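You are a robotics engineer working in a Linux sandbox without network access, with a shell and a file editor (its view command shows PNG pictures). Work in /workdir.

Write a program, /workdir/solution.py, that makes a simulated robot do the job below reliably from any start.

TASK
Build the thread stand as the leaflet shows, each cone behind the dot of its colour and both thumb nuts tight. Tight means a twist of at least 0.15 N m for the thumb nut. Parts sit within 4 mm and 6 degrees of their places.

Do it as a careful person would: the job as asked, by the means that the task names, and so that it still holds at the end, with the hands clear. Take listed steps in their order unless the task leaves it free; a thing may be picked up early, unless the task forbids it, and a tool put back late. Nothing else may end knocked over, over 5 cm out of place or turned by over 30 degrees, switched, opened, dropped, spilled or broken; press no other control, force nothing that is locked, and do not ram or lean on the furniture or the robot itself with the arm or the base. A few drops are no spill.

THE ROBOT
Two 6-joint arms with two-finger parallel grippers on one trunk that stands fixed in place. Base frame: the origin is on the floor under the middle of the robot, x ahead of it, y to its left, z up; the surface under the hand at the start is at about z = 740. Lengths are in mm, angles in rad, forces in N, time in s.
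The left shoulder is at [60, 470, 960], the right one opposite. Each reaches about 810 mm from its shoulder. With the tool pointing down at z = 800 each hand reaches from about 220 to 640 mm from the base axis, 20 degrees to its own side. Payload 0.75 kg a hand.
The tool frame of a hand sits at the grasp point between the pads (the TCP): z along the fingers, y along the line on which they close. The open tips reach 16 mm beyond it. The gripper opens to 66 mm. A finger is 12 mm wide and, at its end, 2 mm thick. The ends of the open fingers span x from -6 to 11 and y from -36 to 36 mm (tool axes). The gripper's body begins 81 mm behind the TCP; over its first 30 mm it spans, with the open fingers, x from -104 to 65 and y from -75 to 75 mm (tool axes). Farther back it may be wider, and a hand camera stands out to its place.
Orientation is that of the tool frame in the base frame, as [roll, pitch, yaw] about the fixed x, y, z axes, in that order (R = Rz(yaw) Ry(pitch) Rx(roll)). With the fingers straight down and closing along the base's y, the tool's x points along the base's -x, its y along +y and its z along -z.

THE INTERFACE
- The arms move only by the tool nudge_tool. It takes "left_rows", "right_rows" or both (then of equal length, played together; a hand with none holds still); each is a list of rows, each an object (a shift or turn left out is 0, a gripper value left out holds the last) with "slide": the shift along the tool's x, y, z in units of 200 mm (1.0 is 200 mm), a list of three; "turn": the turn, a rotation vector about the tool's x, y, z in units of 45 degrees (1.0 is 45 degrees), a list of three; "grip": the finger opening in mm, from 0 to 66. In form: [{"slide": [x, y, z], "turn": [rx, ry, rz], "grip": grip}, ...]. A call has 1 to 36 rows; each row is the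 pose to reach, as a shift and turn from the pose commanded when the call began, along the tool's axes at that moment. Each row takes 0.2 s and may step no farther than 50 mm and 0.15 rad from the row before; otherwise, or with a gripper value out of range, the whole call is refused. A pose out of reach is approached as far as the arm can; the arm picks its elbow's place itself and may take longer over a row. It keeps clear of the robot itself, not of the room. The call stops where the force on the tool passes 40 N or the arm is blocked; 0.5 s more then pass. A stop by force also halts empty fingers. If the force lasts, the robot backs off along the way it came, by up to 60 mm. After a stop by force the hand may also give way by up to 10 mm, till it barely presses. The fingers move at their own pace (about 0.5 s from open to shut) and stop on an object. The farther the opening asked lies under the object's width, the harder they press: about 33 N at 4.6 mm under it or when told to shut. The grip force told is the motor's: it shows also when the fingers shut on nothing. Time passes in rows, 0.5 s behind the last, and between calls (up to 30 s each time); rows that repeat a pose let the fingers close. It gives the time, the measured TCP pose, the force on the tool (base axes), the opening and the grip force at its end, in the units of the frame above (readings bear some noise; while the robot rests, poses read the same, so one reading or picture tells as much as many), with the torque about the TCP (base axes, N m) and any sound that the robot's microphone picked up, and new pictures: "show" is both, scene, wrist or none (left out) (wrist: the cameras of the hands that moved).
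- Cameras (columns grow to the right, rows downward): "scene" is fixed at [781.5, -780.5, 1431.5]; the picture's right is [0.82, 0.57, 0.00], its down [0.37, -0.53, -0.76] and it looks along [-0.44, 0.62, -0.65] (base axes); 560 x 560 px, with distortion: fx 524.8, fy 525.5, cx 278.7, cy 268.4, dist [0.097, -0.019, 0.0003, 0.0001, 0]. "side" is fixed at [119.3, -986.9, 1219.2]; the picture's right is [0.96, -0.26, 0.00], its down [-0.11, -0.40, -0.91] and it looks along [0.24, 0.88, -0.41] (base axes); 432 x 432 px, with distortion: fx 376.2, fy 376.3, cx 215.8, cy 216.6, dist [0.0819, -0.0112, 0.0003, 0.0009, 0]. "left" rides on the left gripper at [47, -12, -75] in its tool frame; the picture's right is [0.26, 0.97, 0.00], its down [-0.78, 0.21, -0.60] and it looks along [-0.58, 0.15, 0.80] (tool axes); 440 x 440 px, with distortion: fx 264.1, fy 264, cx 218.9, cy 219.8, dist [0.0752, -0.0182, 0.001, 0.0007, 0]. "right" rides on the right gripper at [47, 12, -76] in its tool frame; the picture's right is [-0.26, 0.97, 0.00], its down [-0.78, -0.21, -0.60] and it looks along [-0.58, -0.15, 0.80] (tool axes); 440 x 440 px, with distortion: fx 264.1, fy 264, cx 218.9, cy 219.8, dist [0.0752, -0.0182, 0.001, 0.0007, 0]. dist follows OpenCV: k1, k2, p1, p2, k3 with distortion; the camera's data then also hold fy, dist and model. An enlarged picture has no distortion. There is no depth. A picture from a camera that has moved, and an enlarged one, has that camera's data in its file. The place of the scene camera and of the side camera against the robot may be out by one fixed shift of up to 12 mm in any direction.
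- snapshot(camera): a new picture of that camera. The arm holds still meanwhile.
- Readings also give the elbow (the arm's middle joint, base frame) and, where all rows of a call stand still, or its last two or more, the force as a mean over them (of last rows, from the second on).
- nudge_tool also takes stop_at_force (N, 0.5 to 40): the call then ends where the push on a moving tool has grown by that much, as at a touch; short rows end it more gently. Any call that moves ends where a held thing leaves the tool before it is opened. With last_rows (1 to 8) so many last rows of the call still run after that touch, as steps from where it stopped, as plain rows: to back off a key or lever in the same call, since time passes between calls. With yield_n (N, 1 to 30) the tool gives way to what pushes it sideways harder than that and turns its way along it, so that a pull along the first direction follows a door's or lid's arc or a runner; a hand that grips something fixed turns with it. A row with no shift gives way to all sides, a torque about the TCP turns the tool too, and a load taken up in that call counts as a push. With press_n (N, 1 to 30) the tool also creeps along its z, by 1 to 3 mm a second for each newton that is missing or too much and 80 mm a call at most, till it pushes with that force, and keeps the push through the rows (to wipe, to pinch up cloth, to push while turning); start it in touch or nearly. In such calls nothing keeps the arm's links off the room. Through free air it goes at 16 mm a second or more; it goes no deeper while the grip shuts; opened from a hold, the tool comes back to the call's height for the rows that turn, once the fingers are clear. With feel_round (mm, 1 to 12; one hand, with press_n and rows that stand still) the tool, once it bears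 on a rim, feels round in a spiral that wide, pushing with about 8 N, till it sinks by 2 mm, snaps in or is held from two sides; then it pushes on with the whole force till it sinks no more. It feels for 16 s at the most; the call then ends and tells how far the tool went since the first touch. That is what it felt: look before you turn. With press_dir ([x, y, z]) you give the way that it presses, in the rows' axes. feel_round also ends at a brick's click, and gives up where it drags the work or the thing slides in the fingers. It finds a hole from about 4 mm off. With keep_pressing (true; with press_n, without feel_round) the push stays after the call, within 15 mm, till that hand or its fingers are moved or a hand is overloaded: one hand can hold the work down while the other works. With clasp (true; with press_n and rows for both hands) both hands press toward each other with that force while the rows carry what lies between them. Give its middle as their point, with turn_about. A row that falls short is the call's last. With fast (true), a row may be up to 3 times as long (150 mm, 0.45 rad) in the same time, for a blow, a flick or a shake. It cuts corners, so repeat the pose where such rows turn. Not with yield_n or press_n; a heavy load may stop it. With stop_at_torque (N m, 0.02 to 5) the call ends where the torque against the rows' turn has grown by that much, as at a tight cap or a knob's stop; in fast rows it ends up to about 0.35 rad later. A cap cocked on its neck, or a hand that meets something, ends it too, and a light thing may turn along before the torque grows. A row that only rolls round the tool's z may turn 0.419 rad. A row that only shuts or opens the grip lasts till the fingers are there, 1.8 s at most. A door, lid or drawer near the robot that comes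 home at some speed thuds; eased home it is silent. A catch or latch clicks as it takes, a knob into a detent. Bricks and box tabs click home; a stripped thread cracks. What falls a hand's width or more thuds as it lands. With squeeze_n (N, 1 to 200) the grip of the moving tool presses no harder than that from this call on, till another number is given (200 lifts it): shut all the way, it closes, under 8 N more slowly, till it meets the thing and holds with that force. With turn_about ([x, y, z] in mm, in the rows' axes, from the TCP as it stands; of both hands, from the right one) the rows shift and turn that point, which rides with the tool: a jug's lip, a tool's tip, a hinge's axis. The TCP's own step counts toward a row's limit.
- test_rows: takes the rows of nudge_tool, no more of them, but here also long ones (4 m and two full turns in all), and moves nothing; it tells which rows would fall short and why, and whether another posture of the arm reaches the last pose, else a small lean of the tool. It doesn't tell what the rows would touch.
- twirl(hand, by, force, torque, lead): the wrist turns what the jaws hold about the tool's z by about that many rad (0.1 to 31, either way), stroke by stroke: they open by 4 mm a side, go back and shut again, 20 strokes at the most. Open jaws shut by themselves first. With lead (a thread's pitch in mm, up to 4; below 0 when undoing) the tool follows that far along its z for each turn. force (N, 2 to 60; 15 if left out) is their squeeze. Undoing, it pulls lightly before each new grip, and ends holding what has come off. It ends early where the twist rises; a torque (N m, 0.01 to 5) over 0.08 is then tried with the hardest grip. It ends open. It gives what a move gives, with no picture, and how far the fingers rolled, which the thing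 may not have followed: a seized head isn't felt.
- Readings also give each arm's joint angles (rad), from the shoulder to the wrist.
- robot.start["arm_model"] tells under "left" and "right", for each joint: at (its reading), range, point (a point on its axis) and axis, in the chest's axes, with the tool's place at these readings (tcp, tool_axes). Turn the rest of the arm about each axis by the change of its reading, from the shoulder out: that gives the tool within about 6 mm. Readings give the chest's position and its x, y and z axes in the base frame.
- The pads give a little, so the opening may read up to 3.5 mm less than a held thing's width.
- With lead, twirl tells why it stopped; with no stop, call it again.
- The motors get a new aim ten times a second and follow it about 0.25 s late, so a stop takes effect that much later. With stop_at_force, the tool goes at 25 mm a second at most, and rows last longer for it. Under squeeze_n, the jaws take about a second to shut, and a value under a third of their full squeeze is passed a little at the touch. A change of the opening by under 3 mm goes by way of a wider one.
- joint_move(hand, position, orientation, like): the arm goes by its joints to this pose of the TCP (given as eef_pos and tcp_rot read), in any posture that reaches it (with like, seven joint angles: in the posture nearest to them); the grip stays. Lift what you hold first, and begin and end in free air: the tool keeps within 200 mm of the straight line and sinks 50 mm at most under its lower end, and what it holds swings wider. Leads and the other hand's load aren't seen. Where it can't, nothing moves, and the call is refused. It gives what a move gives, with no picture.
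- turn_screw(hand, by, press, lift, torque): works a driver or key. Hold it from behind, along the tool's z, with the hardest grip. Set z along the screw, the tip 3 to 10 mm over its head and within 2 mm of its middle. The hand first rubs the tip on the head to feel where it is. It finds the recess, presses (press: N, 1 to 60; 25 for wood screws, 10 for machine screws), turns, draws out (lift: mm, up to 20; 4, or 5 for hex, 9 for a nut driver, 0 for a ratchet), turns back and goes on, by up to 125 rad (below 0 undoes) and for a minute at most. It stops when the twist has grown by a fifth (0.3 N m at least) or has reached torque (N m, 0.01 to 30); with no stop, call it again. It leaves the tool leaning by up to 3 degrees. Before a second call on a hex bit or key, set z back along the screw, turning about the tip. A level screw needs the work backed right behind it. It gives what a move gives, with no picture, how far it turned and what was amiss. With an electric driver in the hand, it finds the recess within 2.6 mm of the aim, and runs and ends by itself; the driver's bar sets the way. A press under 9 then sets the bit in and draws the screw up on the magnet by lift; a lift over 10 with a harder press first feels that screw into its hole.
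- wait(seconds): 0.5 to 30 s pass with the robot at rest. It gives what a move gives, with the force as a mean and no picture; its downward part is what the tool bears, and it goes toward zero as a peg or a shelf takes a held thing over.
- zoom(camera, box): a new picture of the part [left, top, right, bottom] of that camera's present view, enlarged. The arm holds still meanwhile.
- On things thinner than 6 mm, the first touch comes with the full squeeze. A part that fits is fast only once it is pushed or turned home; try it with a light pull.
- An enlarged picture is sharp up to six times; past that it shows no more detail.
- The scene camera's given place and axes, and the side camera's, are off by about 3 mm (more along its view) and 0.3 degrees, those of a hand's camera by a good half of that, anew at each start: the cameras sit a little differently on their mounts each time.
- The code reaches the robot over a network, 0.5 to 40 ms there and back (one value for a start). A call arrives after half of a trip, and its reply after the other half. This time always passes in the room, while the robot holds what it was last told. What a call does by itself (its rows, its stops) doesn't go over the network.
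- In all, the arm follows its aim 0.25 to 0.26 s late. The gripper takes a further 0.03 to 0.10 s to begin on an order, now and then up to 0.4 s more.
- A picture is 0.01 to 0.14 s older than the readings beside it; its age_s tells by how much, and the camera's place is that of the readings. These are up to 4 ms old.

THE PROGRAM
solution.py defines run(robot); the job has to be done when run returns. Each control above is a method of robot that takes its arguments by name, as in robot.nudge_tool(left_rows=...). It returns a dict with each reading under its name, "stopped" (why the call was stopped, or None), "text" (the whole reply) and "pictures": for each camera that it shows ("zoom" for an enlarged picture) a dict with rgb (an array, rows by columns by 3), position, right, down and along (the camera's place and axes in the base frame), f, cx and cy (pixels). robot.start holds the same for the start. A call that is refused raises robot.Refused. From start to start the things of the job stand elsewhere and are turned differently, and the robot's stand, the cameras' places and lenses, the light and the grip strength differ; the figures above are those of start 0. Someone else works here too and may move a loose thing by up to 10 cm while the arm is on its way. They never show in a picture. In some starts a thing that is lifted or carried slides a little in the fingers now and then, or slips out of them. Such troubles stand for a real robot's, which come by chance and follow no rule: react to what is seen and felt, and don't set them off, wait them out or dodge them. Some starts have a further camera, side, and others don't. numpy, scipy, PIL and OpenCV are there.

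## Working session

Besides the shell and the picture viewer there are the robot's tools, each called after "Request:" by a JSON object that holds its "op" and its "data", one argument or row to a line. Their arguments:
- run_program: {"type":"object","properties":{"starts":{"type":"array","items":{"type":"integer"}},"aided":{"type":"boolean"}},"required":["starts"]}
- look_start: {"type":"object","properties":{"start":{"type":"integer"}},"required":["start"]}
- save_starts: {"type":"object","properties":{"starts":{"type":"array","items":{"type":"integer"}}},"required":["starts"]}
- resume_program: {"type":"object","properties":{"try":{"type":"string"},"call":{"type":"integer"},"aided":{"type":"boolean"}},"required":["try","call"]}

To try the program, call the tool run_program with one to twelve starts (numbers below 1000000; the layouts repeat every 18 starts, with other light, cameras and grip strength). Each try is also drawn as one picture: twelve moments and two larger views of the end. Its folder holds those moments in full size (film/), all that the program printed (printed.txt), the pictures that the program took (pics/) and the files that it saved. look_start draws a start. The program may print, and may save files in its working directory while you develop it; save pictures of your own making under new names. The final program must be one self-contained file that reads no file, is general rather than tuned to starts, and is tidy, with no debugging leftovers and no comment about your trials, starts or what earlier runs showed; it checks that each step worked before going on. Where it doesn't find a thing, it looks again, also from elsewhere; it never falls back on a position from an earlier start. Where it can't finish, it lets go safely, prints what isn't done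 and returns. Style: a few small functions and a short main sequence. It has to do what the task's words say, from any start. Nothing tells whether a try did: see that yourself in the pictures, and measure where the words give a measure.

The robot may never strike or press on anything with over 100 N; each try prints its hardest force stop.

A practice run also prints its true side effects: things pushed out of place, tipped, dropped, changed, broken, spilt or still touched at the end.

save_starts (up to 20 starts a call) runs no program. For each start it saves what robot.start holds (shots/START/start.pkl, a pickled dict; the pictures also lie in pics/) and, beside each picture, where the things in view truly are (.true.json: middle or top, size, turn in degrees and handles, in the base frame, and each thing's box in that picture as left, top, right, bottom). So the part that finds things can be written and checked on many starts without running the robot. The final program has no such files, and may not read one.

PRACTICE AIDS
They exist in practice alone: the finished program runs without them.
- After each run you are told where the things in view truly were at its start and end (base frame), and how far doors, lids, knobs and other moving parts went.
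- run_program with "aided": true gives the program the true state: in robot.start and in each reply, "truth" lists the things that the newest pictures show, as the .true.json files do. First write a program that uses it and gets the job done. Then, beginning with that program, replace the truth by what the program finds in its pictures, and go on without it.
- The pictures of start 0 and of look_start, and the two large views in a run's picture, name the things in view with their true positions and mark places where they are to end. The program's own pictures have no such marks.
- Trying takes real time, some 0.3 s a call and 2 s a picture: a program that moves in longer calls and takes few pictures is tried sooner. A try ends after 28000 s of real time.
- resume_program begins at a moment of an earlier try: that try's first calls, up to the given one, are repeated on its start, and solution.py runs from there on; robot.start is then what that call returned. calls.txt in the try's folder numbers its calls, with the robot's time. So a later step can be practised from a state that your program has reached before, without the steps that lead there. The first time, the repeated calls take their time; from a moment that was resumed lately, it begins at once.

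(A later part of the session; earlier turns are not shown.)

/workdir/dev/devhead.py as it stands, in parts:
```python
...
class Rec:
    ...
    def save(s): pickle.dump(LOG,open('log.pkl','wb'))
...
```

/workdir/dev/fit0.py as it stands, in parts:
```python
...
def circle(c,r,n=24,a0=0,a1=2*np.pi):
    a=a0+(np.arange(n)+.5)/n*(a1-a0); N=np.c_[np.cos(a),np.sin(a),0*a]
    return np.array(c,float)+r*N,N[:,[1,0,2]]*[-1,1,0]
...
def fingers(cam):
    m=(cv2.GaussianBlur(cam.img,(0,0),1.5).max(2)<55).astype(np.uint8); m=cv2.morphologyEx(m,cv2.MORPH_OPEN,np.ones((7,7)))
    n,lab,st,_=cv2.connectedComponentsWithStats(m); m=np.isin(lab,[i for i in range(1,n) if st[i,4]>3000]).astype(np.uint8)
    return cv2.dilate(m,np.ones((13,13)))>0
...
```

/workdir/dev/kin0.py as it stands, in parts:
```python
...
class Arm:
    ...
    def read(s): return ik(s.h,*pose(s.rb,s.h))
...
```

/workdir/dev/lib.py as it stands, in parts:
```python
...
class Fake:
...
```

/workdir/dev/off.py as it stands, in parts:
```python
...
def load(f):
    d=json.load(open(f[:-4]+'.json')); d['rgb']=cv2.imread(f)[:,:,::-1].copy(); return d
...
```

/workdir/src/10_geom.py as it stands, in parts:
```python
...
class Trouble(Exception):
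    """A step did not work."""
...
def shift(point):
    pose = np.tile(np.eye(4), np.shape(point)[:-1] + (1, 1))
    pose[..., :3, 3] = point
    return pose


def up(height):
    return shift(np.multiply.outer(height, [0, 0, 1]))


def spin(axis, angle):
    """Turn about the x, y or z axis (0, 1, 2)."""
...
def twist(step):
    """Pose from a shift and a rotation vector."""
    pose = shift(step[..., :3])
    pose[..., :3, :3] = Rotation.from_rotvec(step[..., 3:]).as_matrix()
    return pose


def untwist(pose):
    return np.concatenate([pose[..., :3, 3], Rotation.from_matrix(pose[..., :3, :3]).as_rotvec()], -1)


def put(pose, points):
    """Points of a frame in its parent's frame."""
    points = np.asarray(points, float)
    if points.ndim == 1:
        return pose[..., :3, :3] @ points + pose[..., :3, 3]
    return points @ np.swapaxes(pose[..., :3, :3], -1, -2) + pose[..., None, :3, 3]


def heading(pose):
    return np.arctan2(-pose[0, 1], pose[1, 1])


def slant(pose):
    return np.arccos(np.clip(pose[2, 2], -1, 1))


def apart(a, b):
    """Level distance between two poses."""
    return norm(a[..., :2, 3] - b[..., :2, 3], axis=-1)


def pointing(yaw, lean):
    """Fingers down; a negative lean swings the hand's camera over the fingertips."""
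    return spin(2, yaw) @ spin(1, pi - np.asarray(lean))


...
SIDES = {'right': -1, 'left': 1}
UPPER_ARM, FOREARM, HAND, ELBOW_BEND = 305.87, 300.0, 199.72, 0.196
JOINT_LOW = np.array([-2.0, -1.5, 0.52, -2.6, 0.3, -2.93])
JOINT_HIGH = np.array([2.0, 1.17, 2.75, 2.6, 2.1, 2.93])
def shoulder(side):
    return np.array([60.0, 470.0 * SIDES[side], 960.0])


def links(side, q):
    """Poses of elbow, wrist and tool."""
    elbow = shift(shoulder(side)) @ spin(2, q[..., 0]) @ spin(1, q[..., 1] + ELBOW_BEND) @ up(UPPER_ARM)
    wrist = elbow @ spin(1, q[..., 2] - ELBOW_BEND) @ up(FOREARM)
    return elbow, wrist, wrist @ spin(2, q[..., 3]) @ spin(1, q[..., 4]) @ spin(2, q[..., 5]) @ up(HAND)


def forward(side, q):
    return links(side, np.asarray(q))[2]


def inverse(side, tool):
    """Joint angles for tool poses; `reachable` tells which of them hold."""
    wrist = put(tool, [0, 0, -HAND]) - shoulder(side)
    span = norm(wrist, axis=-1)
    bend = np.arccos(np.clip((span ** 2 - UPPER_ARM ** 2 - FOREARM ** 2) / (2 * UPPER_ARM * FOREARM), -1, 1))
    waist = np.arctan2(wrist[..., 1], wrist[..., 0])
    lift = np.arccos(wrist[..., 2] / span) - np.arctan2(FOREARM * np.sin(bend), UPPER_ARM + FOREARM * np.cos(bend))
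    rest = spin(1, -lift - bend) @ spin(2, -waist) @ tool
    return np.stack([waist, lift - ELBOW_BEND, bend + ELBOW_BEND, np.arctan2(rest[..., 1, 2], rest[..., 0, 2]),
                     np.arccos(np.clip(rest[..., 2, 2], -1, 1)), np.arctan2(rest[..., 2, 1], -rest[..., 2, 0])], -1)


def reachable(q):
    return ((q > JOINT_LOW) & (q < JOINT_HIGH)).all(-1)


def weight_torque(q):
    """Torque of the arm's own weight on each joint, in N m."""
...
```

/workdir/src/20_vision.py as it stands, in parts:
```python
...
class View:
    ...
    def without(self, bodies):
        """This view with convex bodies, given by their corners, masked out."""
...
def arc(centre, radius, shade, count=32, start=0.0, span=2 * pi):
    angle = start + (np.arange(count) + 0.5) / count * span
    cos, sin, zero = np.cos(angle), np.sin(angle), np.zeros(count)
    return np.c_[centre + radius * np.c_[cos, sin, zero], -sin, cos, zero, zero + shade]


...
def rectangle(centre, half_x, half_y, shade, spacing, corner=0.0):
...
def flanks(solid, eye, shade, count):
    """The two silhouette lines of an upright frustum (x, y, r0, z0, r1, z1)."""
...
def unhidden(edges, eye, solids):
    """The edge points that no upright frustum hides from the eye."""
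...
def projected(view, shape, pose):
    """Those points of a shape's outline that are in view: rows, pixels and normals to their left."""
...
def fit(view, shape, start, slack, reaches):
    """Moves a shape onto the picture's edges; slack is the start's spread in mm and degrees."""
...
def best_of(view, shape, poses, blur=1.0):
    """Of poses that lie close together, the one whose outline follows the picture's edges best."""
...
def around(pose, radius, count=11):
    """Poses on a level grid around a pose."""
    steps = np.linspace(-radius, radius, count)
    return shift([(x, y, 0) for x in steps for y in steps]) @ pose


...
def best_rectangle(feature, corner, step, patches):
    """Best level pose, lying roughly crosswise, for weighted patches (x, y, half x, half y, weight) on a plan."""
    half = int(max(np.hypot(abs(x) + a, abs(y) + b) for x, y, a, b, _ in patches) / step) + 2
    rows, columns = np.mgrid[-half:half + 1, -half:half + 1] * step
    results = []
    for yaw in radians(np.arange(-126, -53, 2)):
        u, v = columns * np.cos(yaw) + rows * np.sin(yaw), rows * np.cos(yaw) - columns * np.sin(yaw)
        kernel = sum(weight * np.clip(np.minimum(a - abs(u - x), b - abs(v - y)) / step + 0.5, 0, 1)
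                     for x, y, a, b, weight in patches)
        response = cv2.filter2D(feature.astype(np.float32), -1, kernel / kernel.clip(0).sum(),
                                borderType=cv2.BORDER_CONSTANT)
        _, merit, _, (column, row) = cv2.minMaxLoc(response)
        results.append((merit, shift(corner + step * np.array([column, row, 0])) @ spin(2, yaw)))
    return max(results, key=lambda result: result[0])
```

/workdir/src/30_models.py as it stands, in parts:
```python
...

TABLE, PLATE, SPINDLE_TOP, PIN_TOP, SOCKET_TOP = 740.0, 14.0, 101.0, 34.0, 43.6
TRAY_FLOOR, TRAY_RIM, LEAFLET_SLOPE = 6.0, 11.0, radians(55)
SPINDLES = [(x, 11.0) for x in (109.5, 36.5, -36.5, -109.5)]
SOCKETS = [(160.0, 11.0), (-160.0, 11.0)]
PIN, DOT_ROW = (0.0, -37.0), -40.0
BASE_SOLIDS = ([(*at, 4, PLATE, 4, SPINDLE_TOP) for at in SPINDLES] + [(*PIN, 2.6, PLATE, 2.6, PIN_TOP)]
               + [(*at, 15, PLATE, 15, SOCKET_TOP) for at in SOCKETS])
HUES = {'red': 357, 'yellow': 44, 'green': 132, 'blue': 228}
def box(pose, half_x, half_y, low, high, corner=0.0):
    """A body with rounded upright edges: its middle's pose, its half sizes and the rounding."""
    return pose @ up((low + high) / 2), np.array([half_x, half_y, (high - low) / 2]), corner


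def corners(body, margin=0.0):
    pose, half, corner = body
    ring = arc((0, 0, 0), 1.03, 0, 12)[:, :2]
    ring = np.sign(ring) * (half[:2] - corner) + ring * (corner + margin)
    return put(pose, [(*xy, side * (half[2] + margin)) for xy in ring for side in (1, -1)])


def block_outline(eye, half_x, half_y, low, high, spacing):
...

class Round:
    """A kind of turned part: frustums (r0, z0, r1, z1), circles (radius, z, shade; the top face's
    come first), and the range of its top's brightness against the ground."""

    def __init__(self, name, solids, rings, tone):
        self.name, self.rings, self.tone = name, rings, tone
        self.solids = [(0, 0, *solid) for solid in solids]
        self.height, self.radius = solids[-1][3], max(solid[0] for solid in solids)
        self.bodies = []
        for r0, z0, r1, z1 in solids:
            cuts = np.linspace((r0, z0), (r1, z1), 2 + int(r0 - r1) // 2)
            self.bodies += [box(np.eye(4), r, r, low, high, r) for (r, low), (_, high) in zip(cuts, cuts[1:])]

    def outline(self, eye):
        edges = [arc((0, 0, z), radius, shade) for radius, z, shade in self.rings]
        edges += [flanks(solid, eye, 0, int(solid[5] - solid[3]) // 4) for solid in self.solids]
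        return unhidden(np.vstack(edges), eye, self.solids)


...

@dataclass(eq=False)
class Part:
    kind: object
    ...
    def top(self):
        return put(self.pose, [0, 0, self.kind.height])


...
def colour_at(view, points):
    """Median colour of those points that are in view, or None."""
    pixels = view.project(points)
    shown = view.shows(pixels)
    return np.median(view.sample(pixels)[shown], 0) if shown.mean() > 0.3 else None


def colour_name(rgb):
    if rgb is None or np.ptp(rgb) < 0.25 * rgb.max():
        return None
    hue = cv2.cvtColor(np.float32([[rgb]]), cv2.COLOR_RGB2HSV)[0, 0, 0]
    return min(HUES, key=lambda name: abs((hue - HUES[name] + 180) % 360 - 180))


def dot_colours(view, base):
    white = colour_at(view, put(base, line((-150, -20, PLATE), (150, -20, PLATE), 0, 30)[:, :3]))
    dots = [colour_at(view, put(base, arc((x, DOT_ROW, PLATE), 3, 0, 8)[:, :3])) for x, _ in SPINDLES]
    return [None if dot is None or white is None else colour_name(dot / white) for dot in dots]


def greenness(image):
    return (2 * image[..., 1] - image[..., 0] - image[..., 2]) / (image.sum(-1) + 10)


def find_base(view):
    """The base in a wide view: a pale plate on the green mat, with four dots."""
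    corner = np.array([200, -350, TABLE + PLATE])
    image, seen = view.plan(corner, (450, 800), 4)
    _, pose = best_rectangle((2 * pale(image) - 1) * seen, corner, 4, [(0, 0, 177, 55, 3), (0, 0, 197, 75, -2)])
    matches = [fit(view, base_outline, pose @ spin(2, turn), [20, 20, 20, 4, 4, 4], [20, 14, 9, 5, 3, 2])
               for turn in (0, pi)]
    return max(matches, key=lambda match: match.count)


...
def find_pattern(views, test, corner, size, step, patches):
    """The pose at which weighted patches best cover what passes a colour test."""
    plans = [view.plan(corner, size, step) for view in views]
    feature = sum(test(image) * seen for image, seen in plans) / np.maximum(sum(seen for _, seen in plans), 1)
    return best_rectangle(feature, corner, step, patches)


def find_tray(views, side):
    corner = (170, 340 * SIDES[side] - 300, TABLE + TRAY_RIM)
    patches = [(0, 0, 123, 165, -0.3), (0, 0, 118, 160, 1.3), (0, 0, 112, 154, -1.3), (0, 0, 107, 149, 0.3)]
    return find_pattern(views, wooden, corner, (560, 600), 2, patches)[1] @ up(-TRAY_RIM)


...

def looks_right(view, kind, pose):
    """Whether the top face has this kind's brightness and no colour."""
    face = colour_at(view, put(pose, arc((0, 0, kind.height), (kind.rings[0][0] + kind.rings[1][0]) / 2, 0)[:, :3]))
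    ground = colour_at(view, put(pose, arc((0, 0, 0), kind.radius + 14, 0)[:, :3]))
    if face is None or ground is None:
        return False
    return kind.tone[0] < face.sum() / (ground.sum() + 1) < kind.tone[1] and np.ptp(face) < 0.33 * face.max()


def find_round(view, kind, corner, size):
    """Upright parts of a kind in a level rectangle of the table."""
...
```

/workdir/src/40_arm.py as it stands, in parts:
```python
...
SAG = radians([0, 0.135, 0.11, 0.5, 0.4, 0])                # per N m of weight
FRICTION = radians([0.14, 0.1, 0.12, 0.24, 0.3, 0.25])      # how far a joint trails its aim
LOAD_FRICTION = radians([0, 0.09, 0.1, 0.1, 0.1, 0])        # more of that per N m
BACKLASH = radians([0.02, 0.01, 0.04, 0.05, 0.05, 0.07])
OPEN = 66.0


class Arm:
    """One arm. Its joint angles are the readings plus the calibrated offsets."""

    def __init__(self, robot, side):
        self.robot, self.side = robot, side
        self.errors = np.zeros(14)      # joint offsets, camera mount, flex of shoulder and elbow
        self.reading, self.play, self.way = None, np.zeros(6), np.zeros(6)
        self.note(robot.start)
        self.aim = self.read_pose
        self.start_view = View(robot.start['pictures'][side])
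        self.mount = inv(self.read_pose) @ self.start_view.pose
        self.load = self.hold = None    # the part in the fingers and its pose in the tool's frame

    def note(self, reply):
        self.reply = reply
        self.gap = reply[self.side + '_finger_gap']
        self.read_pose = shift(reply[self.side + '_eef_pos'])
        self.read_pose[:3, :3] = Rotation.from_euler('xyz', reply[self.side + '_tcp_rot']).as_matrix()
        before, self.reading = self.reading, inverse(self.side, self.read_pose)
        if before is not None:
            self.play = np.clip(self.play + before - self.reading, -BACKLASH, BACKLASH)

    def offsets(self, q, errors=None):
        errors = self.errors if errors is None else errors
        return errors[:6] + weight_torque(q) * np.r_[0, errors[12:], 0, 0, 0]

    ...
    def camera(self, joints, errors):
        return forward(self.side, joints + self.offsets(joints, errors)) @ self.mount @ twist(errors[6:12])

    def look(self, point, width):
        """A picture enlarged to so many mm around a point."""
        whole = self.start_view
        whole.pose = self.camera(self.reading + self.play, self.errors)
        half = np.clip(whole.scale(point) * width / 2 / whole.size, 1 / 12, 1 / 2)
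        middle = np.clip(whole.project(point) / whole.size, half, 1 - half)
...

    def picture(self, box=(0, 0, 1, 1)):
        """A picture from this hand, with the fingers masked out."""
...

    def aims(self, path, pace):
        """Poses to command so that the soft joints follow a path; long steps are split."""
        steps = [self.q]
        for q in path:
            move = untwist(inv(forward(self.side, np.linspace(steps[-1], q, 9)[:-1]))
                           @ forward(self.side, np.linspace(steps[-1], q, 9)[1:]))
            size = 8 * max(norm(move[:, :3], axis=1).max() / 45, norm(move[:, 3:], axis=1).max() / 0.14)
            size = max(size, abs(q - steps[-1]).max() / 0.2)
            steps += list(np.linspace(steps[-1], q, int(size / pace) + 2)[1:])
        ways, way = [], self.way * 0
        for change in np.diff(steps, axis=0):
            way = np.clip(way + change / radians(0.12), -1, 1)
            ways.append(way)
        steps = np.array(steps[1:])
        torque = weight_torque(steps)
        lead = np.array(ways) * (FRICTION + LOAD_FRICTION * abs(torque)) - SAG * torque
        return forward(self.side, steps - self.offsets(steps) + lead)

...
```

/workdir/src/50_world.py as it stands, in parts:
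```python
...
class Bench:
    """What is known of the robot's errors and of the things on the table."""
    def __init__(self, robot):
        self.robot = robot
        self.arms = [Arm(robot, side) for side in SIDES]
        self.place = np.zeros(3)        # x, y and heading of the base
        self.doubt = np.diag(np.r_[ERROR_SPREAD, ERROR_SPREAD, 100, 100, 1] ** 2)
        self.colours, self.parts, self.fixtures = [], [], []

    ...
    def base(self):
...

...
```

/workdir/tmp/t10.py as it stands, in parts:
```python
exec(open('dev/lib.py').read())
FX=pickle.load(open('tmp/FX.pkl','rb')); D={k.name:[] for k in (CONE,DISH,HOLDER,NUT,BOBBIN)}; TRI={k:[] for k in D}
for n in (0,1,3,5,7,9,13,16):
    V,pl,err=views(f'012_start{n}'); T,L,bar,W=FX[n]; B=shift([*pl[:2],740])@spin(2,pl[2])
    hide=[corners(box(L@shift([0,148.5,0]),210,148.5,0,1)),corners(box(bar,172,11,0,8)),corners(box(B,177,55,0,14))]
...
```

```bash
cd /workdir && python3 - <<'EOF'
import re
s=open('src/10_geom.py').read()
s=s.replace("""    bend = np.arccos(np.clip((span ** 2 - UPPER_ARM ** 2 - FOREARM ** 2) / (2 * UPPER_ARM * FOREARM), -1, 1))
""","""    bend = np.arccos(np.clip((span ** 2 - UPPER_ARM ** 2 - FOREARM ** 2) / (2 * UPPER_ARM * FOREARM), -1, 0.95))
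""")
s=s.replace('''"""Joint angles for tool poses; `reachable` tells which of them hold."""''','''"""Joint angles for tool poses, falling short of far ones; `reachable` tells which of them hold."""''')
s=s.replace("""    pose[..., :3, :3] = Rotation.from_rotvec(step[..., 3:]).as_matrix()""","""    pose[..., :3, :3] = Rotation.from_rotvec(step[..., 3:]).as_matrix()""")
s=s.replace('''def heading(pose):''','''def between(start, end, spacing=15.0):
    """Poses on the straight way from one pose to another, without the first."""
    step = untwist(inv(start) @ end)
    count = int(max(norm(step[:3]), 150 * norm(step[3:])) / spacing) + 1
    return start @ twist(np.outer(np.arange(1, count + 1) / count, step))


def heading(pose):''')
open('src/10_geom.py','w').write(s)

s=open('src/30_models.py').read()
s=s.replace("740.0, 14.0, 101.0, 34.0, 43.6","740.0, 16.0, 101.0, 36.0, 45.6").replace("6.0, 11.0, radians(55)","6.0, 12.0, radians(55)")
a=s.index("class Round:"); b=s.index("@dataclass(eq=False)\nclass Part")
s=s[:a]+'''def grips(height, leans, depth=10.0):
    """Tool poses that take a part at a height on its axis, so far beyond the TCP."""
    return up(height) @ pointing(0, radians(leans)) @ up(-depth)


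class Round:
    """A kind of turned part. It is made of frustums (r0, z0, r1, z1) and shows circles (radius, z, shade),
    the top face's two first. Tone is the range of that face's brightness against the ground, width what
    the fingers span, and the grips come in the order of preference."""
    turns = spin(2, radians(np.arange(0, 360, 15)))

    def __init__(self, name, solids, rings, tone, width, grips):
        self.name, self.rings, self.tone, self.width, self.grips = name, rings, tone, width, grips
        self.solids = [(0, 0, *solid) for solid in solids]
        self.height, self.radius = solids[-1][3], max(solid[0] for solid in solids)
        self.spheres, self.bodies = [], []
        for r0, z0, r1, z1 in solids:
            cuts = np.linspace((r0, z0), (r1, z1), 2 + int(r0 - r1) // 2)
            for (radius, low), (_, high) in zip(cuts, cuts[1:]):
                self.bodies.append(box(np.eye(4), radius, radius, low, high, radius))
                self.spheres.append((0, 0, high, radius))

    def outline(self, eye):
        edges = [arc((0, 0, z), radius, shade) for radius, z, shade in self.rings]
        edges += [flanks(solid, eye, 0, int(solid[5] - solid[3]) // 4) for solid in self.solids]
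        return unhidden(np.vstack(edges), eye, self.solids)


class Post:
    name, height, radius, width = 'post', 220.0, 8.5, 12.0
    bodies = [box(np.eye(4), 6, 6, 0, 200), box(np.eye(4), 3, 3, 200, 220, 3)]
    spheres = [(0, 0, z, 10) for z in range(5, 200, 15)]
    turns = spin(2, radians([0, 90, 180, 270]))
    grips = grips(172, [0, -7, 7, -14, 12])

    @staticmethod
    def outline(eye):
        stud = (0, 0, 2.85, 200, 2.85, 219)
        edges = [block_outline(eye, 5.9, 5.9, 0, 200, 1.5), flanks(stud, eye, 0, 10)]
        return unhidden(np.vstack(edges), eye, [stud])


class Bar:
    name, height, radius, width = 'guide bar', 8.0, 172.0, 22.0
    bodies = [box(np.eye(4), 172, 11, 0, 8)]
    spheres = [(x, 0, 4, 13) for x in range(-165, 166, 15)]

    @staticmethod
    def outline(eye):
        edges = [block_outline(eye, 172, 11, 0, 8, 4)] + [arc((x, 0, 8), 4, 0, 24) for x, _ in SOCKETS]
        return np.vstack(edges + [arc((x, 0, 8), 7.25, 0, 20) for x, _ in SPINDLES])


LEANS = [0, -10, 10, -20, 20, -30, 30, -40]
BOBBIN = Round('bobbin', [(10.4, 0, 10.4, 9.5)], [(3, 9.5, -1), (10.4, 9.5, 0)], (0.85, 9), 20.8, grips(8, LEANS))
NUT = Round('thumb nut', [(8, 0, 8, 5), (12, 5, 12, 15)], [(3.2, 15, -1), (12, 15, 0), (11.7, 5, -1)],
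            (0, 0.85), 24, grips(10.5, LEANS))
DISH = Round('dish', [(34.2, 0, 34.2, 6), (9, 6, 9, 18)], [(4.4, 18, -1), (9, 18, 0), (34.2, 6, 0), (31.9, 6, -1)],
             (0, 1.25), 18, grips(11.5, LEANS))
HOLDER = Round('holder', [(22.7, 0, 17, 40)], [(4.8, 40, -1), (16.6, 40, 1), (22.2, 0, 0)],
               (1.25, 9), 39, grips(24, LEANS))
CONE = Round('cone', [(29.5, 0, 29.5, 7), (29.6, 7, 21.9, 97), (14, 97, 13.7, 112)],
             [(10.7, 112, -1), (13.7, 112, 1), (21.9, 97, 0)], (1.1, 9), 47, grips(80, LEANS))
POST, BAR = Post(), Bar()


'''+s[b:]
a=s.index("def find_tray"); b=s.index("def looks_right")
s=s[:a]+'''def best_fit(views, shape, pose, slack, reaches):
    return max((fit(view, shape, pose, slack, reaches) for view in views), key=lambda match: match.count)


def find_tray(views, side):
    corner = (170, 340 * SIDES[side] - 300, TABLE + TRAY_RIM)
    patches = [(0, 0, 123, 165, -0.3), (0, 0, 118, 160, 1.3), (0, 0, 112, 154, -1.3), (0, 0, 107, 149, 0.3)]
    pose = find_pattern(views, wooden, corner, (560, 600), 2, patches) @ up(-TRAY_RIM)
    rims = np.vstack([rectangle((0, 0, TRAY_RIM), 118, 160, 1, 8), rectangle((0, 0, TRAY_RIM), 113, 155, -1, 8)])
    return best_fit(views, lambda eye: rims, pose, [3, 3, 0.01, 0.01, 0.01, 1], [3, 2, 2]).pose


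def find_wall(views):
    """The frame of the mat's left edge, with x towards the mat."""
    return find_pattern(views, lambda image: greenness(image) > 0.1, (300, 450, TABLE), (450, 500), 5,
                        [(20, 0, 20, 150, 1), (-40, 0, 40, 150, -1)])


def find_leaflet(views):
    """The frame of the leaning sheet's middle."""
    patches = [(0, 0, 210, 40, 2), (0, -12, 235, 52, -1)]
    pose = find_pattern(views, pale, (500, -400, TABLE + 10), (350, 900), 5, patches)
    pose = pose @ shift([0, -40, 0]) @ spin(0, LEAFLET_SLOPE) @ shift([0, 148.5, 0])
    sheet = rectangle((0, 0, 0), 210, 148.5, 1, 10)
    return best_fit(views, lambda eye: sheet, pose, [10, 10, 10, 0.3, 2, 2], [14, 9, 5, 3]).pose


def find_bar(views):
    patches = [(x, 0, size, size, weight) for x, _ in SPINDLES for size, weight in ((7, 1.3), (14, -0.3))]
    pose = find_pattern(views, pink, (170, -350, TABLE + 28), (450, 800), 2.5, patches)
    return best_fit(views, BAR.outline, pose @ up(-8), [4, 4, 2, 0.1, 0.1, 2], [7, 5, 3, 2])


'''+s[b:]
s=s.replace("return best_rectangle(feature, corner, step, patches)","return best_rectangle(feature, corner, step, patches)").replace("_, pose = best_rectangle(","pose = best_rectangle(")
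open('src/30_models.py','w').write(s)
s=open('src/20_vision.py').read()
s=s.replace("return max(results, key=lambda result: result[0])","return max(results, key=lambda result: result[0])[1]\n")
open('src/20_vision.py','w').write(s.rstrip()+"\n\n\n")

s=open('src/40_arm.py').read()
a=s.index("    def aims(")
s=s[:a]+'''    def spheres(self, q, gap):
        """Centres and radii of spheres that fill the hand, its load and the forearm."""
        hand = HAND_SPHERES + [(x * across, (gap / 2 + y) * side, z, radius) for x, y, z, radius in FINGER_SPHERES
                               for across in (-1, 0, 1) for side in (1, -1)]
        if self.load:
            hand += [(*put(self.hold, sphere[:3]), sphere[3]) for sphere in self.load.kind.spheres]
        hand = np.array(hand)
        _, wrist, tool = links(self.side, q)
        forearm = put(wrist, [(0, 0, -z) for z in range(0, 250, 50)])
        return np.concatenate([put(tool, hand[:, :3]), forearm], -2), np.r_[hand[:, 3], [38] * 5]

    def lengths(self, path):
        """How many plain rows each stretch of a joint path takes."""
        steps = np.linspace([self.q, *path[:-1]], path, 9)
        poses = forward(self.side, steps)
        moves = untwist((inv(poses[:-1]) @ poses[1:]).reshape(-1, 4, 4)).reshape(8, -1, 2, 3)
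        return np.maximum(8 * (norm(moves, axis=-1) / [45, 0.14]).max((0, 2)), abs(steps[-1] - steps[0]).max(1) / 0.2)

    def aims(self, path, counts):
        """Poses to command so that the soft joints follow a path; the last comes twice."""
        steps = np.vstack([np.linspace(a, b, count + 1)[1:] for a, b, count in zip([self.q, *path], path, counts)])
        steps, ways = np.vstack([steps, steps[-1]]), [np.zeros(6)]
        for change in np.diff([self.q, *steps], axis=0):
            ways.append(np.clip(ways[-1] + change / radians(0.08), -1, 1))
        ways, self.way, torque = np.array(ways[1:]), ways[-1], weight_torque(steps)
        lead = ways * (FRICTION + LOAD_FRICTION * abs(torque) + self.trim[1]) - SAG * torque + self.trim[0]
        return forward(self.side, steps - self.offsets(steps) + ways * BACKLASH + lead)

    def learn(self, goal):
        """Trims the allowance for sag and friction by where the joints came to rest."""
        miss = np.clip(goal - self.q, -0.015, 0.015) * (abs(self.way) > 0.9)
        self.trim = np.clip(self.trim + [0.4 * miss, 0.2 * miss * self.way], -0.03, 0.03)

    def rows(self, aims, grip=None):
        """Rows for nudge_tool that lead through these poses."""
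        steps = untwist(inv(self.aim) @ aims)
        self.aim = aims[-1]
        return [{'slide': (step[:3] / 200).tolist(), 'turn': (step[3:] / (pi / 4)).tolist(),
                 **({} if grip is None else {'grip': float(grip)})} for step in steps]


def send(aims, grip=None, **options):
    """Commands one or both arms through poses."""
    arm, poses = next(iter(aims.items()))
    for first in range(0, len(poses), 36):
        rows = {arm.side + '_rows': arm.rows(aims[arm][first:first + 36], grip) for arm in aims}
        reply = arm.robot.nudge_tool(**rows, **options)
        for arm in aims:
            arm.note(reply)
        if reply['stopped']:
            raise Trouble(reply['stopped'])


def set_fingers(arms, grip):
    send({arm: arm.aim[None] for arm in arms}, grip)


def follow(paths, grip=None, pace=2.0, free=True):
    """Leads one or both arms along joint paths, in step."""
    counts = (np.max([arm.lengths(path) for arm, path in paths.items()], 0) / pace).astype(int) + 1
    send({arm: arm.aims(path, counts) for arm, path in paths.items()}, grip, fast=True)
    if free:
        for arm, path in paths.items():
            arm.learn(path[-1])


def glide(tools, grip=None, pace=0.5, free=True):
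    """Takes one or both tools straight to poses."""
    paths = {arm: inverse(arm.side, between(arm.tool, tool)) for arm, tool in tools.items()}
    count = min(len(path) for path in paths.values())
    follow({arm: path[-count:] for arm, path in paths.items()}, grip, pace, free)


def steer(tools, tolerance, grip=None, point=(0, 0, 10), tries=5):
    """Glides and corrects until a point of each tool is within a tolerance."""
    for _ in range(tries):
        glide(tools, grip)
        log('steer', [put(tool, point) - put(arm.tool, point) for arm, tool in tools.items()])
        if all(norm(put(tool, point) - put(arm.tool, point)) < tolerance for arm, tool in tools.items()):
            break


'''
s=s.replace("OPEN = 66.0\n","""OPEN = 66.0
FINGER_SPHERES = [(4.5, 1, 15, 1.2), (6.5, 3, 6, 2.3), (9, 5.7, -5, 3.3), (11, 9, -16, 5), (13, 12, -28, 7),
                  (17, 17, -43, 10), (12, 17, -60, 11)]
HAND_SPHERES = [(0, y, -90, 21) for y in range(-57, 58, 19)] + [
    (15, 0, -94, 22), (-15, 0, -94, 22), (54, 14, -86, 15), (54, -14, -86, 15), (40, 0, -108, 20),
    (-80, 0, -120, 36), (-50, 0, -128, 28), (0, 0, -135, 38), (0, 0, -168, 38)]
""")
s=s.replace("""        self.note(robot.start)
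""","""        self.trim = np.zeros((2, 6))    # learnt additions to sag and friction
        self.note(robot.start)
""")
s=s.replace("""        if before is not None:
""","""        if reply['stopped']:
            self.aim = forward(self.side, self.reading - SAG * weight_torque(self.reading))
        if before is not None:
""")
open('src/40_arm.py','w').write(s)

s=open('src/50_world.py').read().rstrip()
s=s.replace("self.colours, self.parts, self.fixtures = [], [], []","self.colours, self.parts, self.fixtures, self.trays = [], [], [], []")
s+='''

    def bodies(self, ignored=None):
        """All that a hand must keep clear of."""
        bodies = [box(np.eye(4), 2000, 2000, 0, TABLE), box(np.eye(4), 182, 650, 0, 835),
                  box(self.base, 177, 55, 0, PLATE, 14), *self.fixtures]
        bodies += [box(self.base @ shift([x, y, 0]), min(r, 11), min(r, 11), low, high, 2.5)
                   for x, y, r, low, _, high in BASE_SOLIDS]
        skipped = [ignored] + [arm.load for arm in self.arms]
        return bodies + [body for part in self.parts if part not in skipped for body in part.bodies]

    def floor(self, pose):
        """The height of what a loose part stands on."""
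        for frame, half, height in [(self.base, (177, 55), PLATE)] + [(t, (115, 157), TRAY_FLOOR) for t in self.trays]:
            if (abs((inv(frame) @ pose)[:2, 3]) < half).all():
                return TABLE + height
        return TABLE

    def masked(self, view, wanted=None):
        """A view without the parts that may hide the wanted part, or the base."""
        eye = view.pose[:3, 3]
        near = [part for part in self.parts if wanted is None or part.top[2] > wanted.top[2] + 3]
        return view.without([corners(body, 2) for part in near for body in part.bodies])

    def sight_base(self, arm, moved=1.0):
        """Improves the calibration and the base's place, if this hand's camera sees enough of the base."""
        view = self.masked(arm.picture())
        match = fit(view, base_outline, self.base, [8, 8, 8, 2, 2, 2], [14, 9, 5, 3, 2])
        log('base', arm.side, match.share, match.count, untwist(inv(self.base) @ match.pose) * [1, 1, 1, 57, 57, 57])
        if match.share > 0.65 and match.count > 60:
            self.calibrate(arm, view, match, moved)
            return True
        return False

    def note_fixtures(self, views):
        self.trays = [find_tray(views, side) for side in SIDES]
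        rack, sheet = self.trays[0] @ shift([0, 118, 0]), find_leaflet(views)
        self.leaflet = box(sheet, 215, 153, -6, 4)
        prop = shift([*sheet[:2, 3], TABLE]) @ spin(2, heading(sheet)) @ shift([0, 60, 0])
        self.fixtures = [box(rack, 75, 18, 0, 36), box(find_wall(views) @ shift([-200, 0, 0]), 205, 900, 0, 900),
                         self.leaflet, box(prop, 190, 70, 0, 120)]
        self.fixtures += [box(self.trays[0] @ shift([x, 60, 0]), 2.3, 2.3, 0, 14, 2.3) for x in (-70, 0, 70)]
        for tray, side in itertools.product(self.trays, (1, -1)):
            self.fixtures += [box(tray @ shift([115.5 * side, 0, 0]), 2.5, 160, 0, TRAY_RIM),
                              box(tray @ shift([0, 157.5 * side, 0]), 118, 2.5, 0, TRAY_RIM)]
        self.parts += [Part(POST, rack @ shift([x, 0, TRAY_FLOOR])) for x in (50, -50)]
        self.parts.append(Part(BAR, find_bar(views).pose))

    def note_round_parts(self, views):
        """Replaces the loose turned parts by those that these views show."""
        self.parts = [part for part in self.parts if part.seated or not isinstance(part.kind, Round)]
        views = [view.without([corners(self.leaflet)]) for view in views]
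        for kind in (CONE, DISH, HOLDER, NUT, BOBBIN):
            found = [(match, view) for view in views for match in find_round(view, kind, (170, -700), (700, 1400))]
            for match, view in sorted(found, key=lambda pair: -pair[0].count * pair[0].share):
                pose = lowered(view, kind, match.pose, self.floor(match.pose))
                if distances(pose[None, :3, 3] + [0, 0, 4], [b for p in self.parts for b in p.bodies]).min() > 6:
                    self.parts.append(Part(kind, pose, cone_colour(view, pose) if kind is CONE else None))


def lowered(view, kind, pose, floor):
    """A sighted pose moved along the line of sight until it stands on a floor."""
    sight = put(pose, [0, 0, kind.height]) - view.pose[:3, 3]
    return shift(sight * (floor - pose[2, 3]) / sight[2]) @ pose


def cone_colour(view, pose):
    return colour_name(colour_at(view, put(pose, arc((0, 0, 97), 19, 0)[:, :3])))


def distances(points, bodies):
    """From each point to each body; negative inside."""
    poses, halves, rounding = (np.array(column, np.float32) for column in zip(*bodies))
    frames = inv(poses)
    x, y, z = (abs(np.float32(points) @ frames[:, i, :3].T + frames[:, i, 3]) - halves[:, i] for i in range(3))

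    def joined(a, b):
        return np.hypot(a.clip(0), b.clip(0)) + np.maximum(a, b).clip(None, 0)

    return joined(joined(x + rounding, y + rounding) - rounding, z)


'''
open('src/50_world.py','w').write(s)
EOF
cat > src/60_plan.py <<'EOF'
# ---------------------------------------------------------------- planning

STANDOFF = 50.0


def clearances(arm, q, gap, bodies):
    """From each of the arm's spheres to each body near them, for any number of postures."""
    centres, radii = arm.spheres(q, gap)
    some = centres.reshape(-1, len(radii), 3)[:, ::7].reshape(-1, 3)
    near = distances(np.unique((some / 40).round() * 40, axis=0), bodies).min(0)
    return distances(centres, [body for body, far in zip(bodies, near) if far < max(near.min(), 0) + 150]) - radii[:, None]


def cost_of(arm, tools, gap, bodies):
    """How awkward each of a row of tool poses is; infinite where it is out of reach or blocked."""
    q = inverse(arm.side, tools)
    cost, ok = np.full(q.shape[:-1], np.inf), reachable(q)
    if ok.any():
        room = clearances(arm, q[ok], gap, bodies).min(-2)
        strain = (0.25 - np.minimum(q[ok] - JOINT_LOW, JOINT_HIGH - q[ok])).clip(0) ** 2
        cost[ok] = np.where(room.min(-1) > 0, ((10 - room).clip(0) ** 2).sum(-1) / 10 + 30 * strain.sum(-1)
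                            + 0.1 * abs(q[ok][:, 5]), np.inf)
    return cost


def visit_cost(arm, tools, kind, lift, bodies):
    """The cost of coming to tool poses with open fingers and of lifting from them, or the reverse."""
    gap = opening(kind)
    return (cost_of(arm, tools, gap, bodies) + cost_of(arm, tools @ up(-STANDOFF / 2), gap, bodies) / 2
            + cost_of(arm, tools @ up(-STANDOFF), OPEN, bodies) / 2 + cost_of(arm, up(lift) @ tools, gap, bodies) / 2)


def opening(kind):
    return kind.width + 11


def travel(bench, arm, goal, grip=None):
    """Moves an arm to a posture, rising as high as it must to keep clear of things."""
    bodies, gap, ends = bench.bodies(), max(arm.gap, grip or 0), np.array([arm.q, goal])
    for lifts in sorted(itertools.product((0, 40, 90, 150, 220, 300), repeat=2), key=sum):
        vias = inverse(arm.side, up(np.array(lifts)) @ forward(arm.side, ends)).clip(JOINT_LOW, JOINT_HIGH)
        path = [via for via, lift in zip(vias, lifts) if lift] + [goal]
        steps = np.vstack([np.linspace(a, b, 3 + int(abs(b - a).max() / 0.05)) for a, b in zip([arm.q, *path], path)])
        room = clearances(arm, steps, gap, bodies)
        if (room > np.minimum(np.minimum(room[0], room[-1]) - 2, 28)).all():
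            return follow({arm: path}, grip, 1.2 if arm.load else 1.8)
    raise Trouble('no free way for the %s arm' % arm.side)


def posture(arm, x, y, z, yaw, lean):
    """Joint angles for a pose of the left hand, or its mirror image for the right; in degrees."""
    side = SIDES[arm.side]
    return inverse(arm.side, shift([x, side * y, z]) @ pointing(radians(-side * yaw), radians(lean)))


def park(bench, arm):
    rest = posture(arm, 270, 450, 1060, 0, 0)
    if abs(arm.q - rest).max() > 0.1:
        travel(bench, arm, rest)


def call_up(bench, arm):
    """Clears the table for one arm."""
    for other in bench.arms:
        if other is not arm and not other.load:
            park(bench, other)


@dataclass
class Seat:
    """Where a part belongs: its pose on the base, and how far above that it meets its pin or socket."""
    kind: object
    place: np.ndarray
    depth: float
    colour: str = None
    part: Part = None


def best_carry(bench, part, start, end, depth, grips):
    """The cheapest (cost, arm, grip in the part's frame) to take a part from one pose to another."""
    bodies, options = bench.bodies(part), []
    choices = part.kind.turns[:, None] @ grips
    for arm in bench.arms:
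        cost = visit_cost(arm, start @ choices, part.kind, 45, bodies)
        if np.isfinite(cost).any():
            cost += visit_cost(arm, end @ choices, part.kind, depth + 20, bodies).min(0) + 0.4 * np.arange(len(grips))
        best = np.unravel_index(cost.argmin(), cost.shape)
        options.append((cost[best], arm, choices[best]))
    return min(options, key=lambda option: option[0])


def free_spots(bench, part):
    """Poses where a part could stand in between, those that both arms reach well first."""
    spots = shift([(x, y, 0) for x in range(220, 600, 12) for y in range(-264, 265, 24)])
    spots[:, 2, 3] = [bench.floor(spot) for spot in spots]
    brim = shift(arc((0, 0, 0), min(part.kind.radius, 20), 0, 6)[:, :3])
    level = [all(bench.floor(point) == spot[2, 3] for point in spot @ brim) for spot in spots]
    bodies = bench.bodies(part)
    upright = [box(pose, *half[:2], -900, 900, corner) if slant(pose) < 0.1 else (pose, half, corner)
               for pose, half, corner in bodies]
    tall = np.array([corners(body)[:, 2].max() for body in bodies]) > spots[:, 2, 3:] + 2
    room = np.where(tall, distances(spots[:, :3, 3], upright), np.inf).min(1) - part.kind.radius
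    cost = np.hypot(spots[:, 0, 3] - 60, abs(spots[:, 1, 3]) + 470) - 3 * room.clip(None, 30)
    chosen = []
    for i in np.argsort(cost):
        if level[i] and room[i] > 8 and all(apart(spots[i], other) > 40 for other in chosen):
            chosen.append(spots[i])
    return chosen[:10]


EOF
cat > src/70_skills.py <<'EOF'
# ----------------------------------------------------------------- looking

FIRST_LOOKS = [(350, 130, 1050, 70, -5), (380, 160, 1050, 35, 0), (300, 120, 1060, 45, 0), (420, 200, 1050, 90, 5)]
SURVEY = [(300, 120, 1060, 20, -10), (290, 320, 1070, 10, -10), (290, 510, 1070, 10, -10),
          (490, 480, 1040, 5, -3), (480, 260, 1040, 10, -3), (350, 130, 1050, 70, -5)]
TILES = [(0, 0, 0.56, 0.56), (0.44, 0, 1, 0.56), (0.22, 0.3, 0.78, 0.86)]
CALIBRATION = [(60, 260, -100, 0), (0, 260, -40, 5), (60, 260, 30, 0), (40, 260, 100, 0), (0, 190, 150, -20),
               (70, 180, 80, -5), (0, 180, 0, 10), (70, 180, -70, -10), (20, 190, -150, -20)]


def locate_base(bench, arm):
    """Finds the base anew and reads the colours of its dots."""
    call_up(bench, arm)
    for place in FIRST_LOOKS:
        travel(bench, arm, posture(arm, *place), OPEN)
        view = arm.picture()
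        match = find_base(view)
        colours = dot_colours(view, match.pose)
        if match.share > 0.6 and match.count > 120 and (bench.colours or set(colours) == set(HUES)):
            if not bench.colours:
                bench.place, bench.colours = np.r_[match.pose[:2, 3], heading(match.pose)], colours
            return bench.calibrate(arm, view, match)
    raise Trouble('the base was not found')


def calibrate(bench, arm):
    """Looks at the base from all round."""
    locate_base(bench, arm)
    side = SIDES[arm.side]
    for along, height, yaw, lean in CALIBRATION:
        point = bench.base[:3, 3] + [0, side * along, PLATE]
        bearing = np.arctan2(*(point - shoulder(arm.side))[1::-1])
        tool = shift(point) @ pointing(bearing - side * radians(yaw), radians(lean)) @ shift([20, 0, -height])
        travel(bench, arm, inverse(arm.side, tool).clip(JOINT_LOW, JOINT_HIGH))
        bench.sight_base(arm, moved=0)


def survey(bench, arm):
    """Wide and enlarged views of this arm's half of the table."""
    call_up(bench, arm)
    wide, close = [], []
    for place in SURVEY:
        travel(bench, arm, posture(arm, *place), OPEN)
        wide.append(arm.picture())
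        close += [arm.picture(tile) for tile in TILES]
    return wide, close


def measure(bench, arm, part, spread, slack):
    """Fits a part in a close picture, starting from about where it is believed to be."""
    kind = part.kind
    middle = put(part.pose, [0, 0, kind.height - min(kind.height / 2, 15)])
    view = bench.masked(arm.look(middle, 2.6 * kind.radius + 2 * spread + 15), part)
    scale = view.scale(part.top)
    start = best_of(view, kind.outline, around(part.pose, spread, 15), max(1.0, spread * scale / 10))
    match = fit(view, kind.outline, start, slack, [10, 6, 4, 3])
    log('measure', kind.name, arm.side, match.share, match.count, match.pose[:3, 3] - part.pose[:3, 3], np.degrees(slant(match.pose)), view=view, shape=kind.outline, pose=match.pose)
    return view, match


# ---------------------------------------------------------------- handling

def pick(bench, arm, part, grip):
    """Looks at a part from close by, takes it and lifts it."""
    kind = part.kind
    call_up(bench, arm)
    travel(bench, arm, inverse(arm.side, part.pose @ grip @ up(-STANDOFF)), OPEN)
    view, match = measure(bench, arm, part, 12, [3, 3, 2, 0.1, 0.1, 0.01])
    if match.share < 0.45:
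        raise Trouble('the %s is not where it was' % kind.name)
    part.pose = lowered(view, kind, match.pose, (match.pose[2, 3] + part.pose[2, 3]) / 2)
    tool = part.pose @ grip
    steer({arm: tool @ up(-30)}, 2.5, opening(kind))
    steer({arm: tool}, 1.3)
    set_fingers([arm], 0)
    log('gap', arm.gap, arm.reply[arm.side + '_grip_force'], arm.tool[:3, 3] - tool[:3, 3])
    if abs(arm.gap - kind.width + 1) > 5:
        set_fingers([arm], opening(kind))
        raise Trouble('the fingers missed the %s' % kind.name)
    arm.load, arm.hold = part, inv(arm.tool) @ part.pose
    arm.hold[1, 3] = 0
    check_hold(bench, arm, 0.1)
    glide({arm: up(45) @ arm.tool})
    check_hold(bench, arm)


def check_hold(bench, arm, tilt=2.0):
    """Measures how the part lies in the fingers."""
    part = arm.load
    part.pose = arm.tool @ arm.hold
    _, match = measure(bench, arm, part, 3, [2, 2, 1, tilt, tilt, 0.01])
    if match.share < 0.4:
        raise Trouble('the %s is not in the fingers as it should be' % part.kind.name)
    part.pose, arm.hold = match.pose, inv(arm.tool) @ match.pose
    log('hold', arm.hold[:3, 3], np.degrees(arm.hold[:2, 2]), arm.gap)


def best_turn(bench, arm, pose, depth):
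    """Of the turns of the held part that are alike, the one that suits the arm best at a pose."""
    part, arm.load = arm.load, None
    cost = visit_cost(arm, pose @ part.kind.turns @ inv(arm.hold), part.kind, depth + 15, bench.bodies(part))
    arm.load = part
    if np.isinf(cost.min()):
        raise Trouble('the %s cannot be put there as it is held' % part.kind.name)
    return part.kind.turns[cost.argmin()]


def let_go(arm):
    part, arm.load = arm.load, None
    part.pose = arm.tool @ arm.hold
    set_fingers([arm], opening(part.kind))
    glide({arm: arm.tool @ up(-STANDOFF)})


def set_down(bench, arm, spot):
    spot = spot @ best_turn(bench, arm, spot, 30)
    travel(bench, arm, inverse(arm.side, up(40) @ spot @ inv(arm.hold)))
    check_hold(bench, arm)
    steer({arm: up(6) @ spot @ inv(arm.hold)}, 3)
    glide({arm: up(-2) @ spot @ inv(arm.hold)}, free=False)
    part = arm.load
    let_go(arm)
    part.pose = shift([*part.pose[:2, 3], spot[2, 3]])


def engage(arm, mouth):
    """Lowers the held part through a pose at which it meets its pin, feeling around if it rests there."""
    foot = arm.hold[:3, 3]
    steer({arm: up(9) @ mouth @ inv(arm.hold)}, 2, point=foot)
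    steer({arm: up(3) @ mouth @ inv(arm.hold)}, 1, point=foot)
    for k in range(20):
        offset = 0.8 * np.sqrt(k) * np.array([np.cos(2.4 * k), np.sin(2.4 * k), 0])
        glide({arm: shift(offset) @ up(-8) @ mouth @ inv(arm.hold)}, pace=0.1, free=False)
        miss = (arm.tool @ arm.hold)[:3, 3] - mouth[:3, 3]
        log('engage', k, offset, miss, arm.reply[arm.side + '_wrist_force'])
        if miss[2] < -4.5:
            return
        if k % 2:
            glide({arm: up(2) @ mouth @ inv(arm.hold)}, free=False)
    raise Trouble('the %s does not go on' % arm.load.kind.name)


def fit_on(bench, arm, seat):
    """Puts the held part onto its seat."""
    part = arm.load
    place = seat.place @ best_turn(bench, arm, bench.base @ seat.place, seat.depth)
    travel(bench, arm, inverse(arm.side, up(seat.depth + 30) @ bench.base @ place @ inv(arm.hold)))
    check_hold(bench, arm)
    bench.sight_base(arm)
    engage(arm, up(seat.depth) @ bench.base @ place)
    for height in np.linspace(seat.depth, -3, 2 + int(seat.depth / 30))[1:]:
        glide({arm: up(height) @ bench.base @ place @ inv(arm.hold)}, pace=0.3, free=False)
        log('down', height, (arm.tool @ arm.hold)[:3, 3] - (bench.base @ place)[:3, 3], arm.reply[arm.side + '_wrist_force'])
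    let_go(arm)
    part.pose, part.seated, seat.part = bench.base @ place, True, part
    measure(bench, arm, part, 3, [2, 2, 5, 0.1, 0.1, 0.01])
    bench.sight_base(arm)


def fill(bench, seat):
    """Brings the handiest loose part to a seat, by way of a spot in between if no arm can do it in one go."""
    goal = bench.base @ seat.place
    loose = [part for part in bench.parts if part.kind is seat.kind and part.colour == seat.colour and not part.seated]
    if not loose:
        raise Trouble('no %s was found' % seat.kind.name)
    part = min(loose, key=lambda part: apart(part.pose, goal))
    cost, arm, grip = best_carry(bench, part, part.pose, goal, seat.depth, part.kind.grips)
    if np.isinf(cost):
        for spot in free_spots(bench, part):
            cost, arm, grip = best_carry(bench, part, part.pose, spot, 30, part.kind.grips)
            if cost < np.inf and best_carry(bench, part, spot, goal, seat.depth, part.kind.grips)[0] < np.inf:
                log('relay', spot[:3, 3], cost, arm.side, np.degrees(np.arcsin(-grip[2, 0])))
                pick(bench, arm, part, grip)
                return set_down(bench, arm, spot)
        raise Trouble('the %s is out of reach' % seat.kind.name)
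    log('direct', cost, arm.side, np.degrees(np.arcsin(-grip[2, 0])))
    pick(bench, arm, part, grip)
    fit_on(bench, arm, seat)


EOF
cat > src/80_main.py <<'EOF'
# -------------------------------------------------------------------- main

def get_ready(bench):
    """Calibrates both arms and finds everything on the table."""
    bench.fixtures = [box(shift([600, side * 500, 0]), 170, 360, 0, 990) for side in (1, -1)]
    wide, close = [], []
    for arm in bench.arms[::-1]:
        calibrate(bench, arm)
        for views, new in zip((wide, close), survey(bench, arm)):
            views += [(arm, view) for view in new]
    for arm, view in wide + close:
        view.pose = arm.camera(view.joints, arm.errors)
    bench.note_fixtures([view for _, view in wide])
    bench.note_round_parts([view for _, view in close])


def list_seats(bench):
    seats = [Seat(BOBBIN, shift([*PIN, PLATE]), PIN_TOP - PLATE)]
    spindles = sorted(zip(SPINDLES, bench.colours), key=lambda pair: put(bench.base, [*pair[0], 0])[1])
    seats += [Seat(DISH, shift([*at, PLATE]), SPINDLE_TOP - PLATE) for at, _ in spindles[::-1]]
    seats += [Seat(HOLDER, shift([*at, PLATE + 18]), SPINDLE_TOP - PLATE - 18) for at, _ in spindles]
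    seats += [Seat(CONE, shift([*at, PLATE + 3]), SPINDLE_TOP - PLATE - 3, colour) for at, colour in spindles]
    return seats


EOF
cat >> dev/devhead.py <<'EOF'
OUT=[None,None,0]
def log(*a,view=None,shape=None,pose=None):
    if OUT[0] is None: OUT[0]=open('out.txt','w')
    f=lambda x:'%.2f'%x if isinstance(x,(float,np.floating)) else ' '.join(map(f,x)) if isinstance(x,list) else str(np.round(x,1)) if isinstance(x,np.ndarray) else str(x)
    s=' '.join(f(x) for x in a); rb=OUT[1]
    if view is not None:
        im=view.image.copy(); im[view.covered>0]=im[view.covered>0]*.8+[25,0,0]; im=im.clip(0,255).astype(np.uint8)
        if shape is not None:
            for p in projected(view,shape,pose)[1]: cv2.circle(im,tuple(((p)*16).astype(int)),10,(255,0,255),-1,cv2.LINE_AA,4)
        cv2.imwrite('m%04d.jpg'%rb.n,im[:,:,::-1])
    OUT[0].write('%d %.0fs %s\n'%(rb.n,rb.t,' '.join(s.split()))); OUT[0].flush()
EOF
cat > dev/tail_a.py <<'EOF'
def run(robot):
    rb=OUT[1]=Rec(robot); t0=time.time()
    try:
        B=Bench(rb); get_ready(B)
        log([p.kind.name+str(p.colour or '') for p in B.parts])
        for seat in list_seats(B):
            log('=== seat',seat.kind.name,seat.place[:3,3])
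            while not seat.part: fill(B,seat)
    except Exception: log(traceback.format_exc()[-900:]); print(traceback.format_exc()[-300:])
    finally: rb.save(); print(round(time.time()-t0))
EOF
echo "def log(*a,**k): pass" >> dev/lib.py
dev/build.sh a
cat > tmp/t11.py <<'EOF'
exec(open('dev/lib.py').read())
for n in (0,1,3,5,7,9,13,16):
    V,pl,err=views(f'012_start{n}'); B=Bench(Fake(n)); B.place=pl; B.colours=['blue','red','green','yellow']; t=time.time()
    for v in V: v.pose=up(2)@v.pose
    B.note_fixtures([v for v in V if v.tag in('survey','first')]); B.note_round_parts([v for v in V if v.tag=='tile'])
    s=f"{n} wall {put(B.fixtures[1][0],[200,0,0])[1]:.0f} "+''.join((p.colour or p.kind.name)[0] for p in B.parts)+' %.0fs '%(time.time()-t); t=time.time()
    pickle.dump((B.place,B.trays,B.fixtures,B.leaflet,[(p.kind.name,p.pose,p.colour) for p in B.parts]),open(f'tmp/bench{n}.pkl','wb'))
    for seat in list_seats(B):
        goal=B.base@seat.place; part=min([p for p in B.parts if p.kind is seat.kind and p.colour==seat.colour and not p.seated],key=lambda p:apart(p.pose,goal))
        d=lambda r:'%s%.0f(%.0f)'%(r[1].side[0],np.degrees(np.arcsin(-r[2][2,0])),r[0])
        r=best_carry(B,part,part.pose,goal,seat.depth,part.kind.grips)
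        if r[0]<np.inf: s+=' '+d(r)
        else:
            for spot in free_spots(B,part):
                a=best_carry(B,part,part.pose,spot,30,part.kind.grips); b=best_carry(B,part,spot,goal,seat.depth,part.kind.grips)
                if a[0]+b[0]<np.inf: s+=f' {d(a)}>{spot[0,3]:.0f},{spot[1,3]:.0f}>{d(b)}'; break
            else: s+=' FAIL'
        part.pose=goal; part.seated=True
    print(s,'%.0fs'%(time.time()-t))
EOF
python3 tmp/t11.py
```

```text
Traceback (most recent call last):
  File "/workdir/tmp/t11.py", line 9, in <module>
    goal=B.base@seat.place; part=min([p for p in B.parts if p.kind is seat.kind and p.colour==seat.colour and not p.seated],key=lambda p:apart(p.pose,goal))
                                 ~~~^^^^^^^^^^^^^^^^^^^^^^^^^^^^^^^^^^^^^^^^^^^^^^^^^^^^^^^^^^^^^^^^^^^^^^^^^^^^^^^^^^^^^^^^^^^^^^^^^^^^^^^^^^^^^^^^^^^^^^^^
ValueError: min() iterable argument is empty
```

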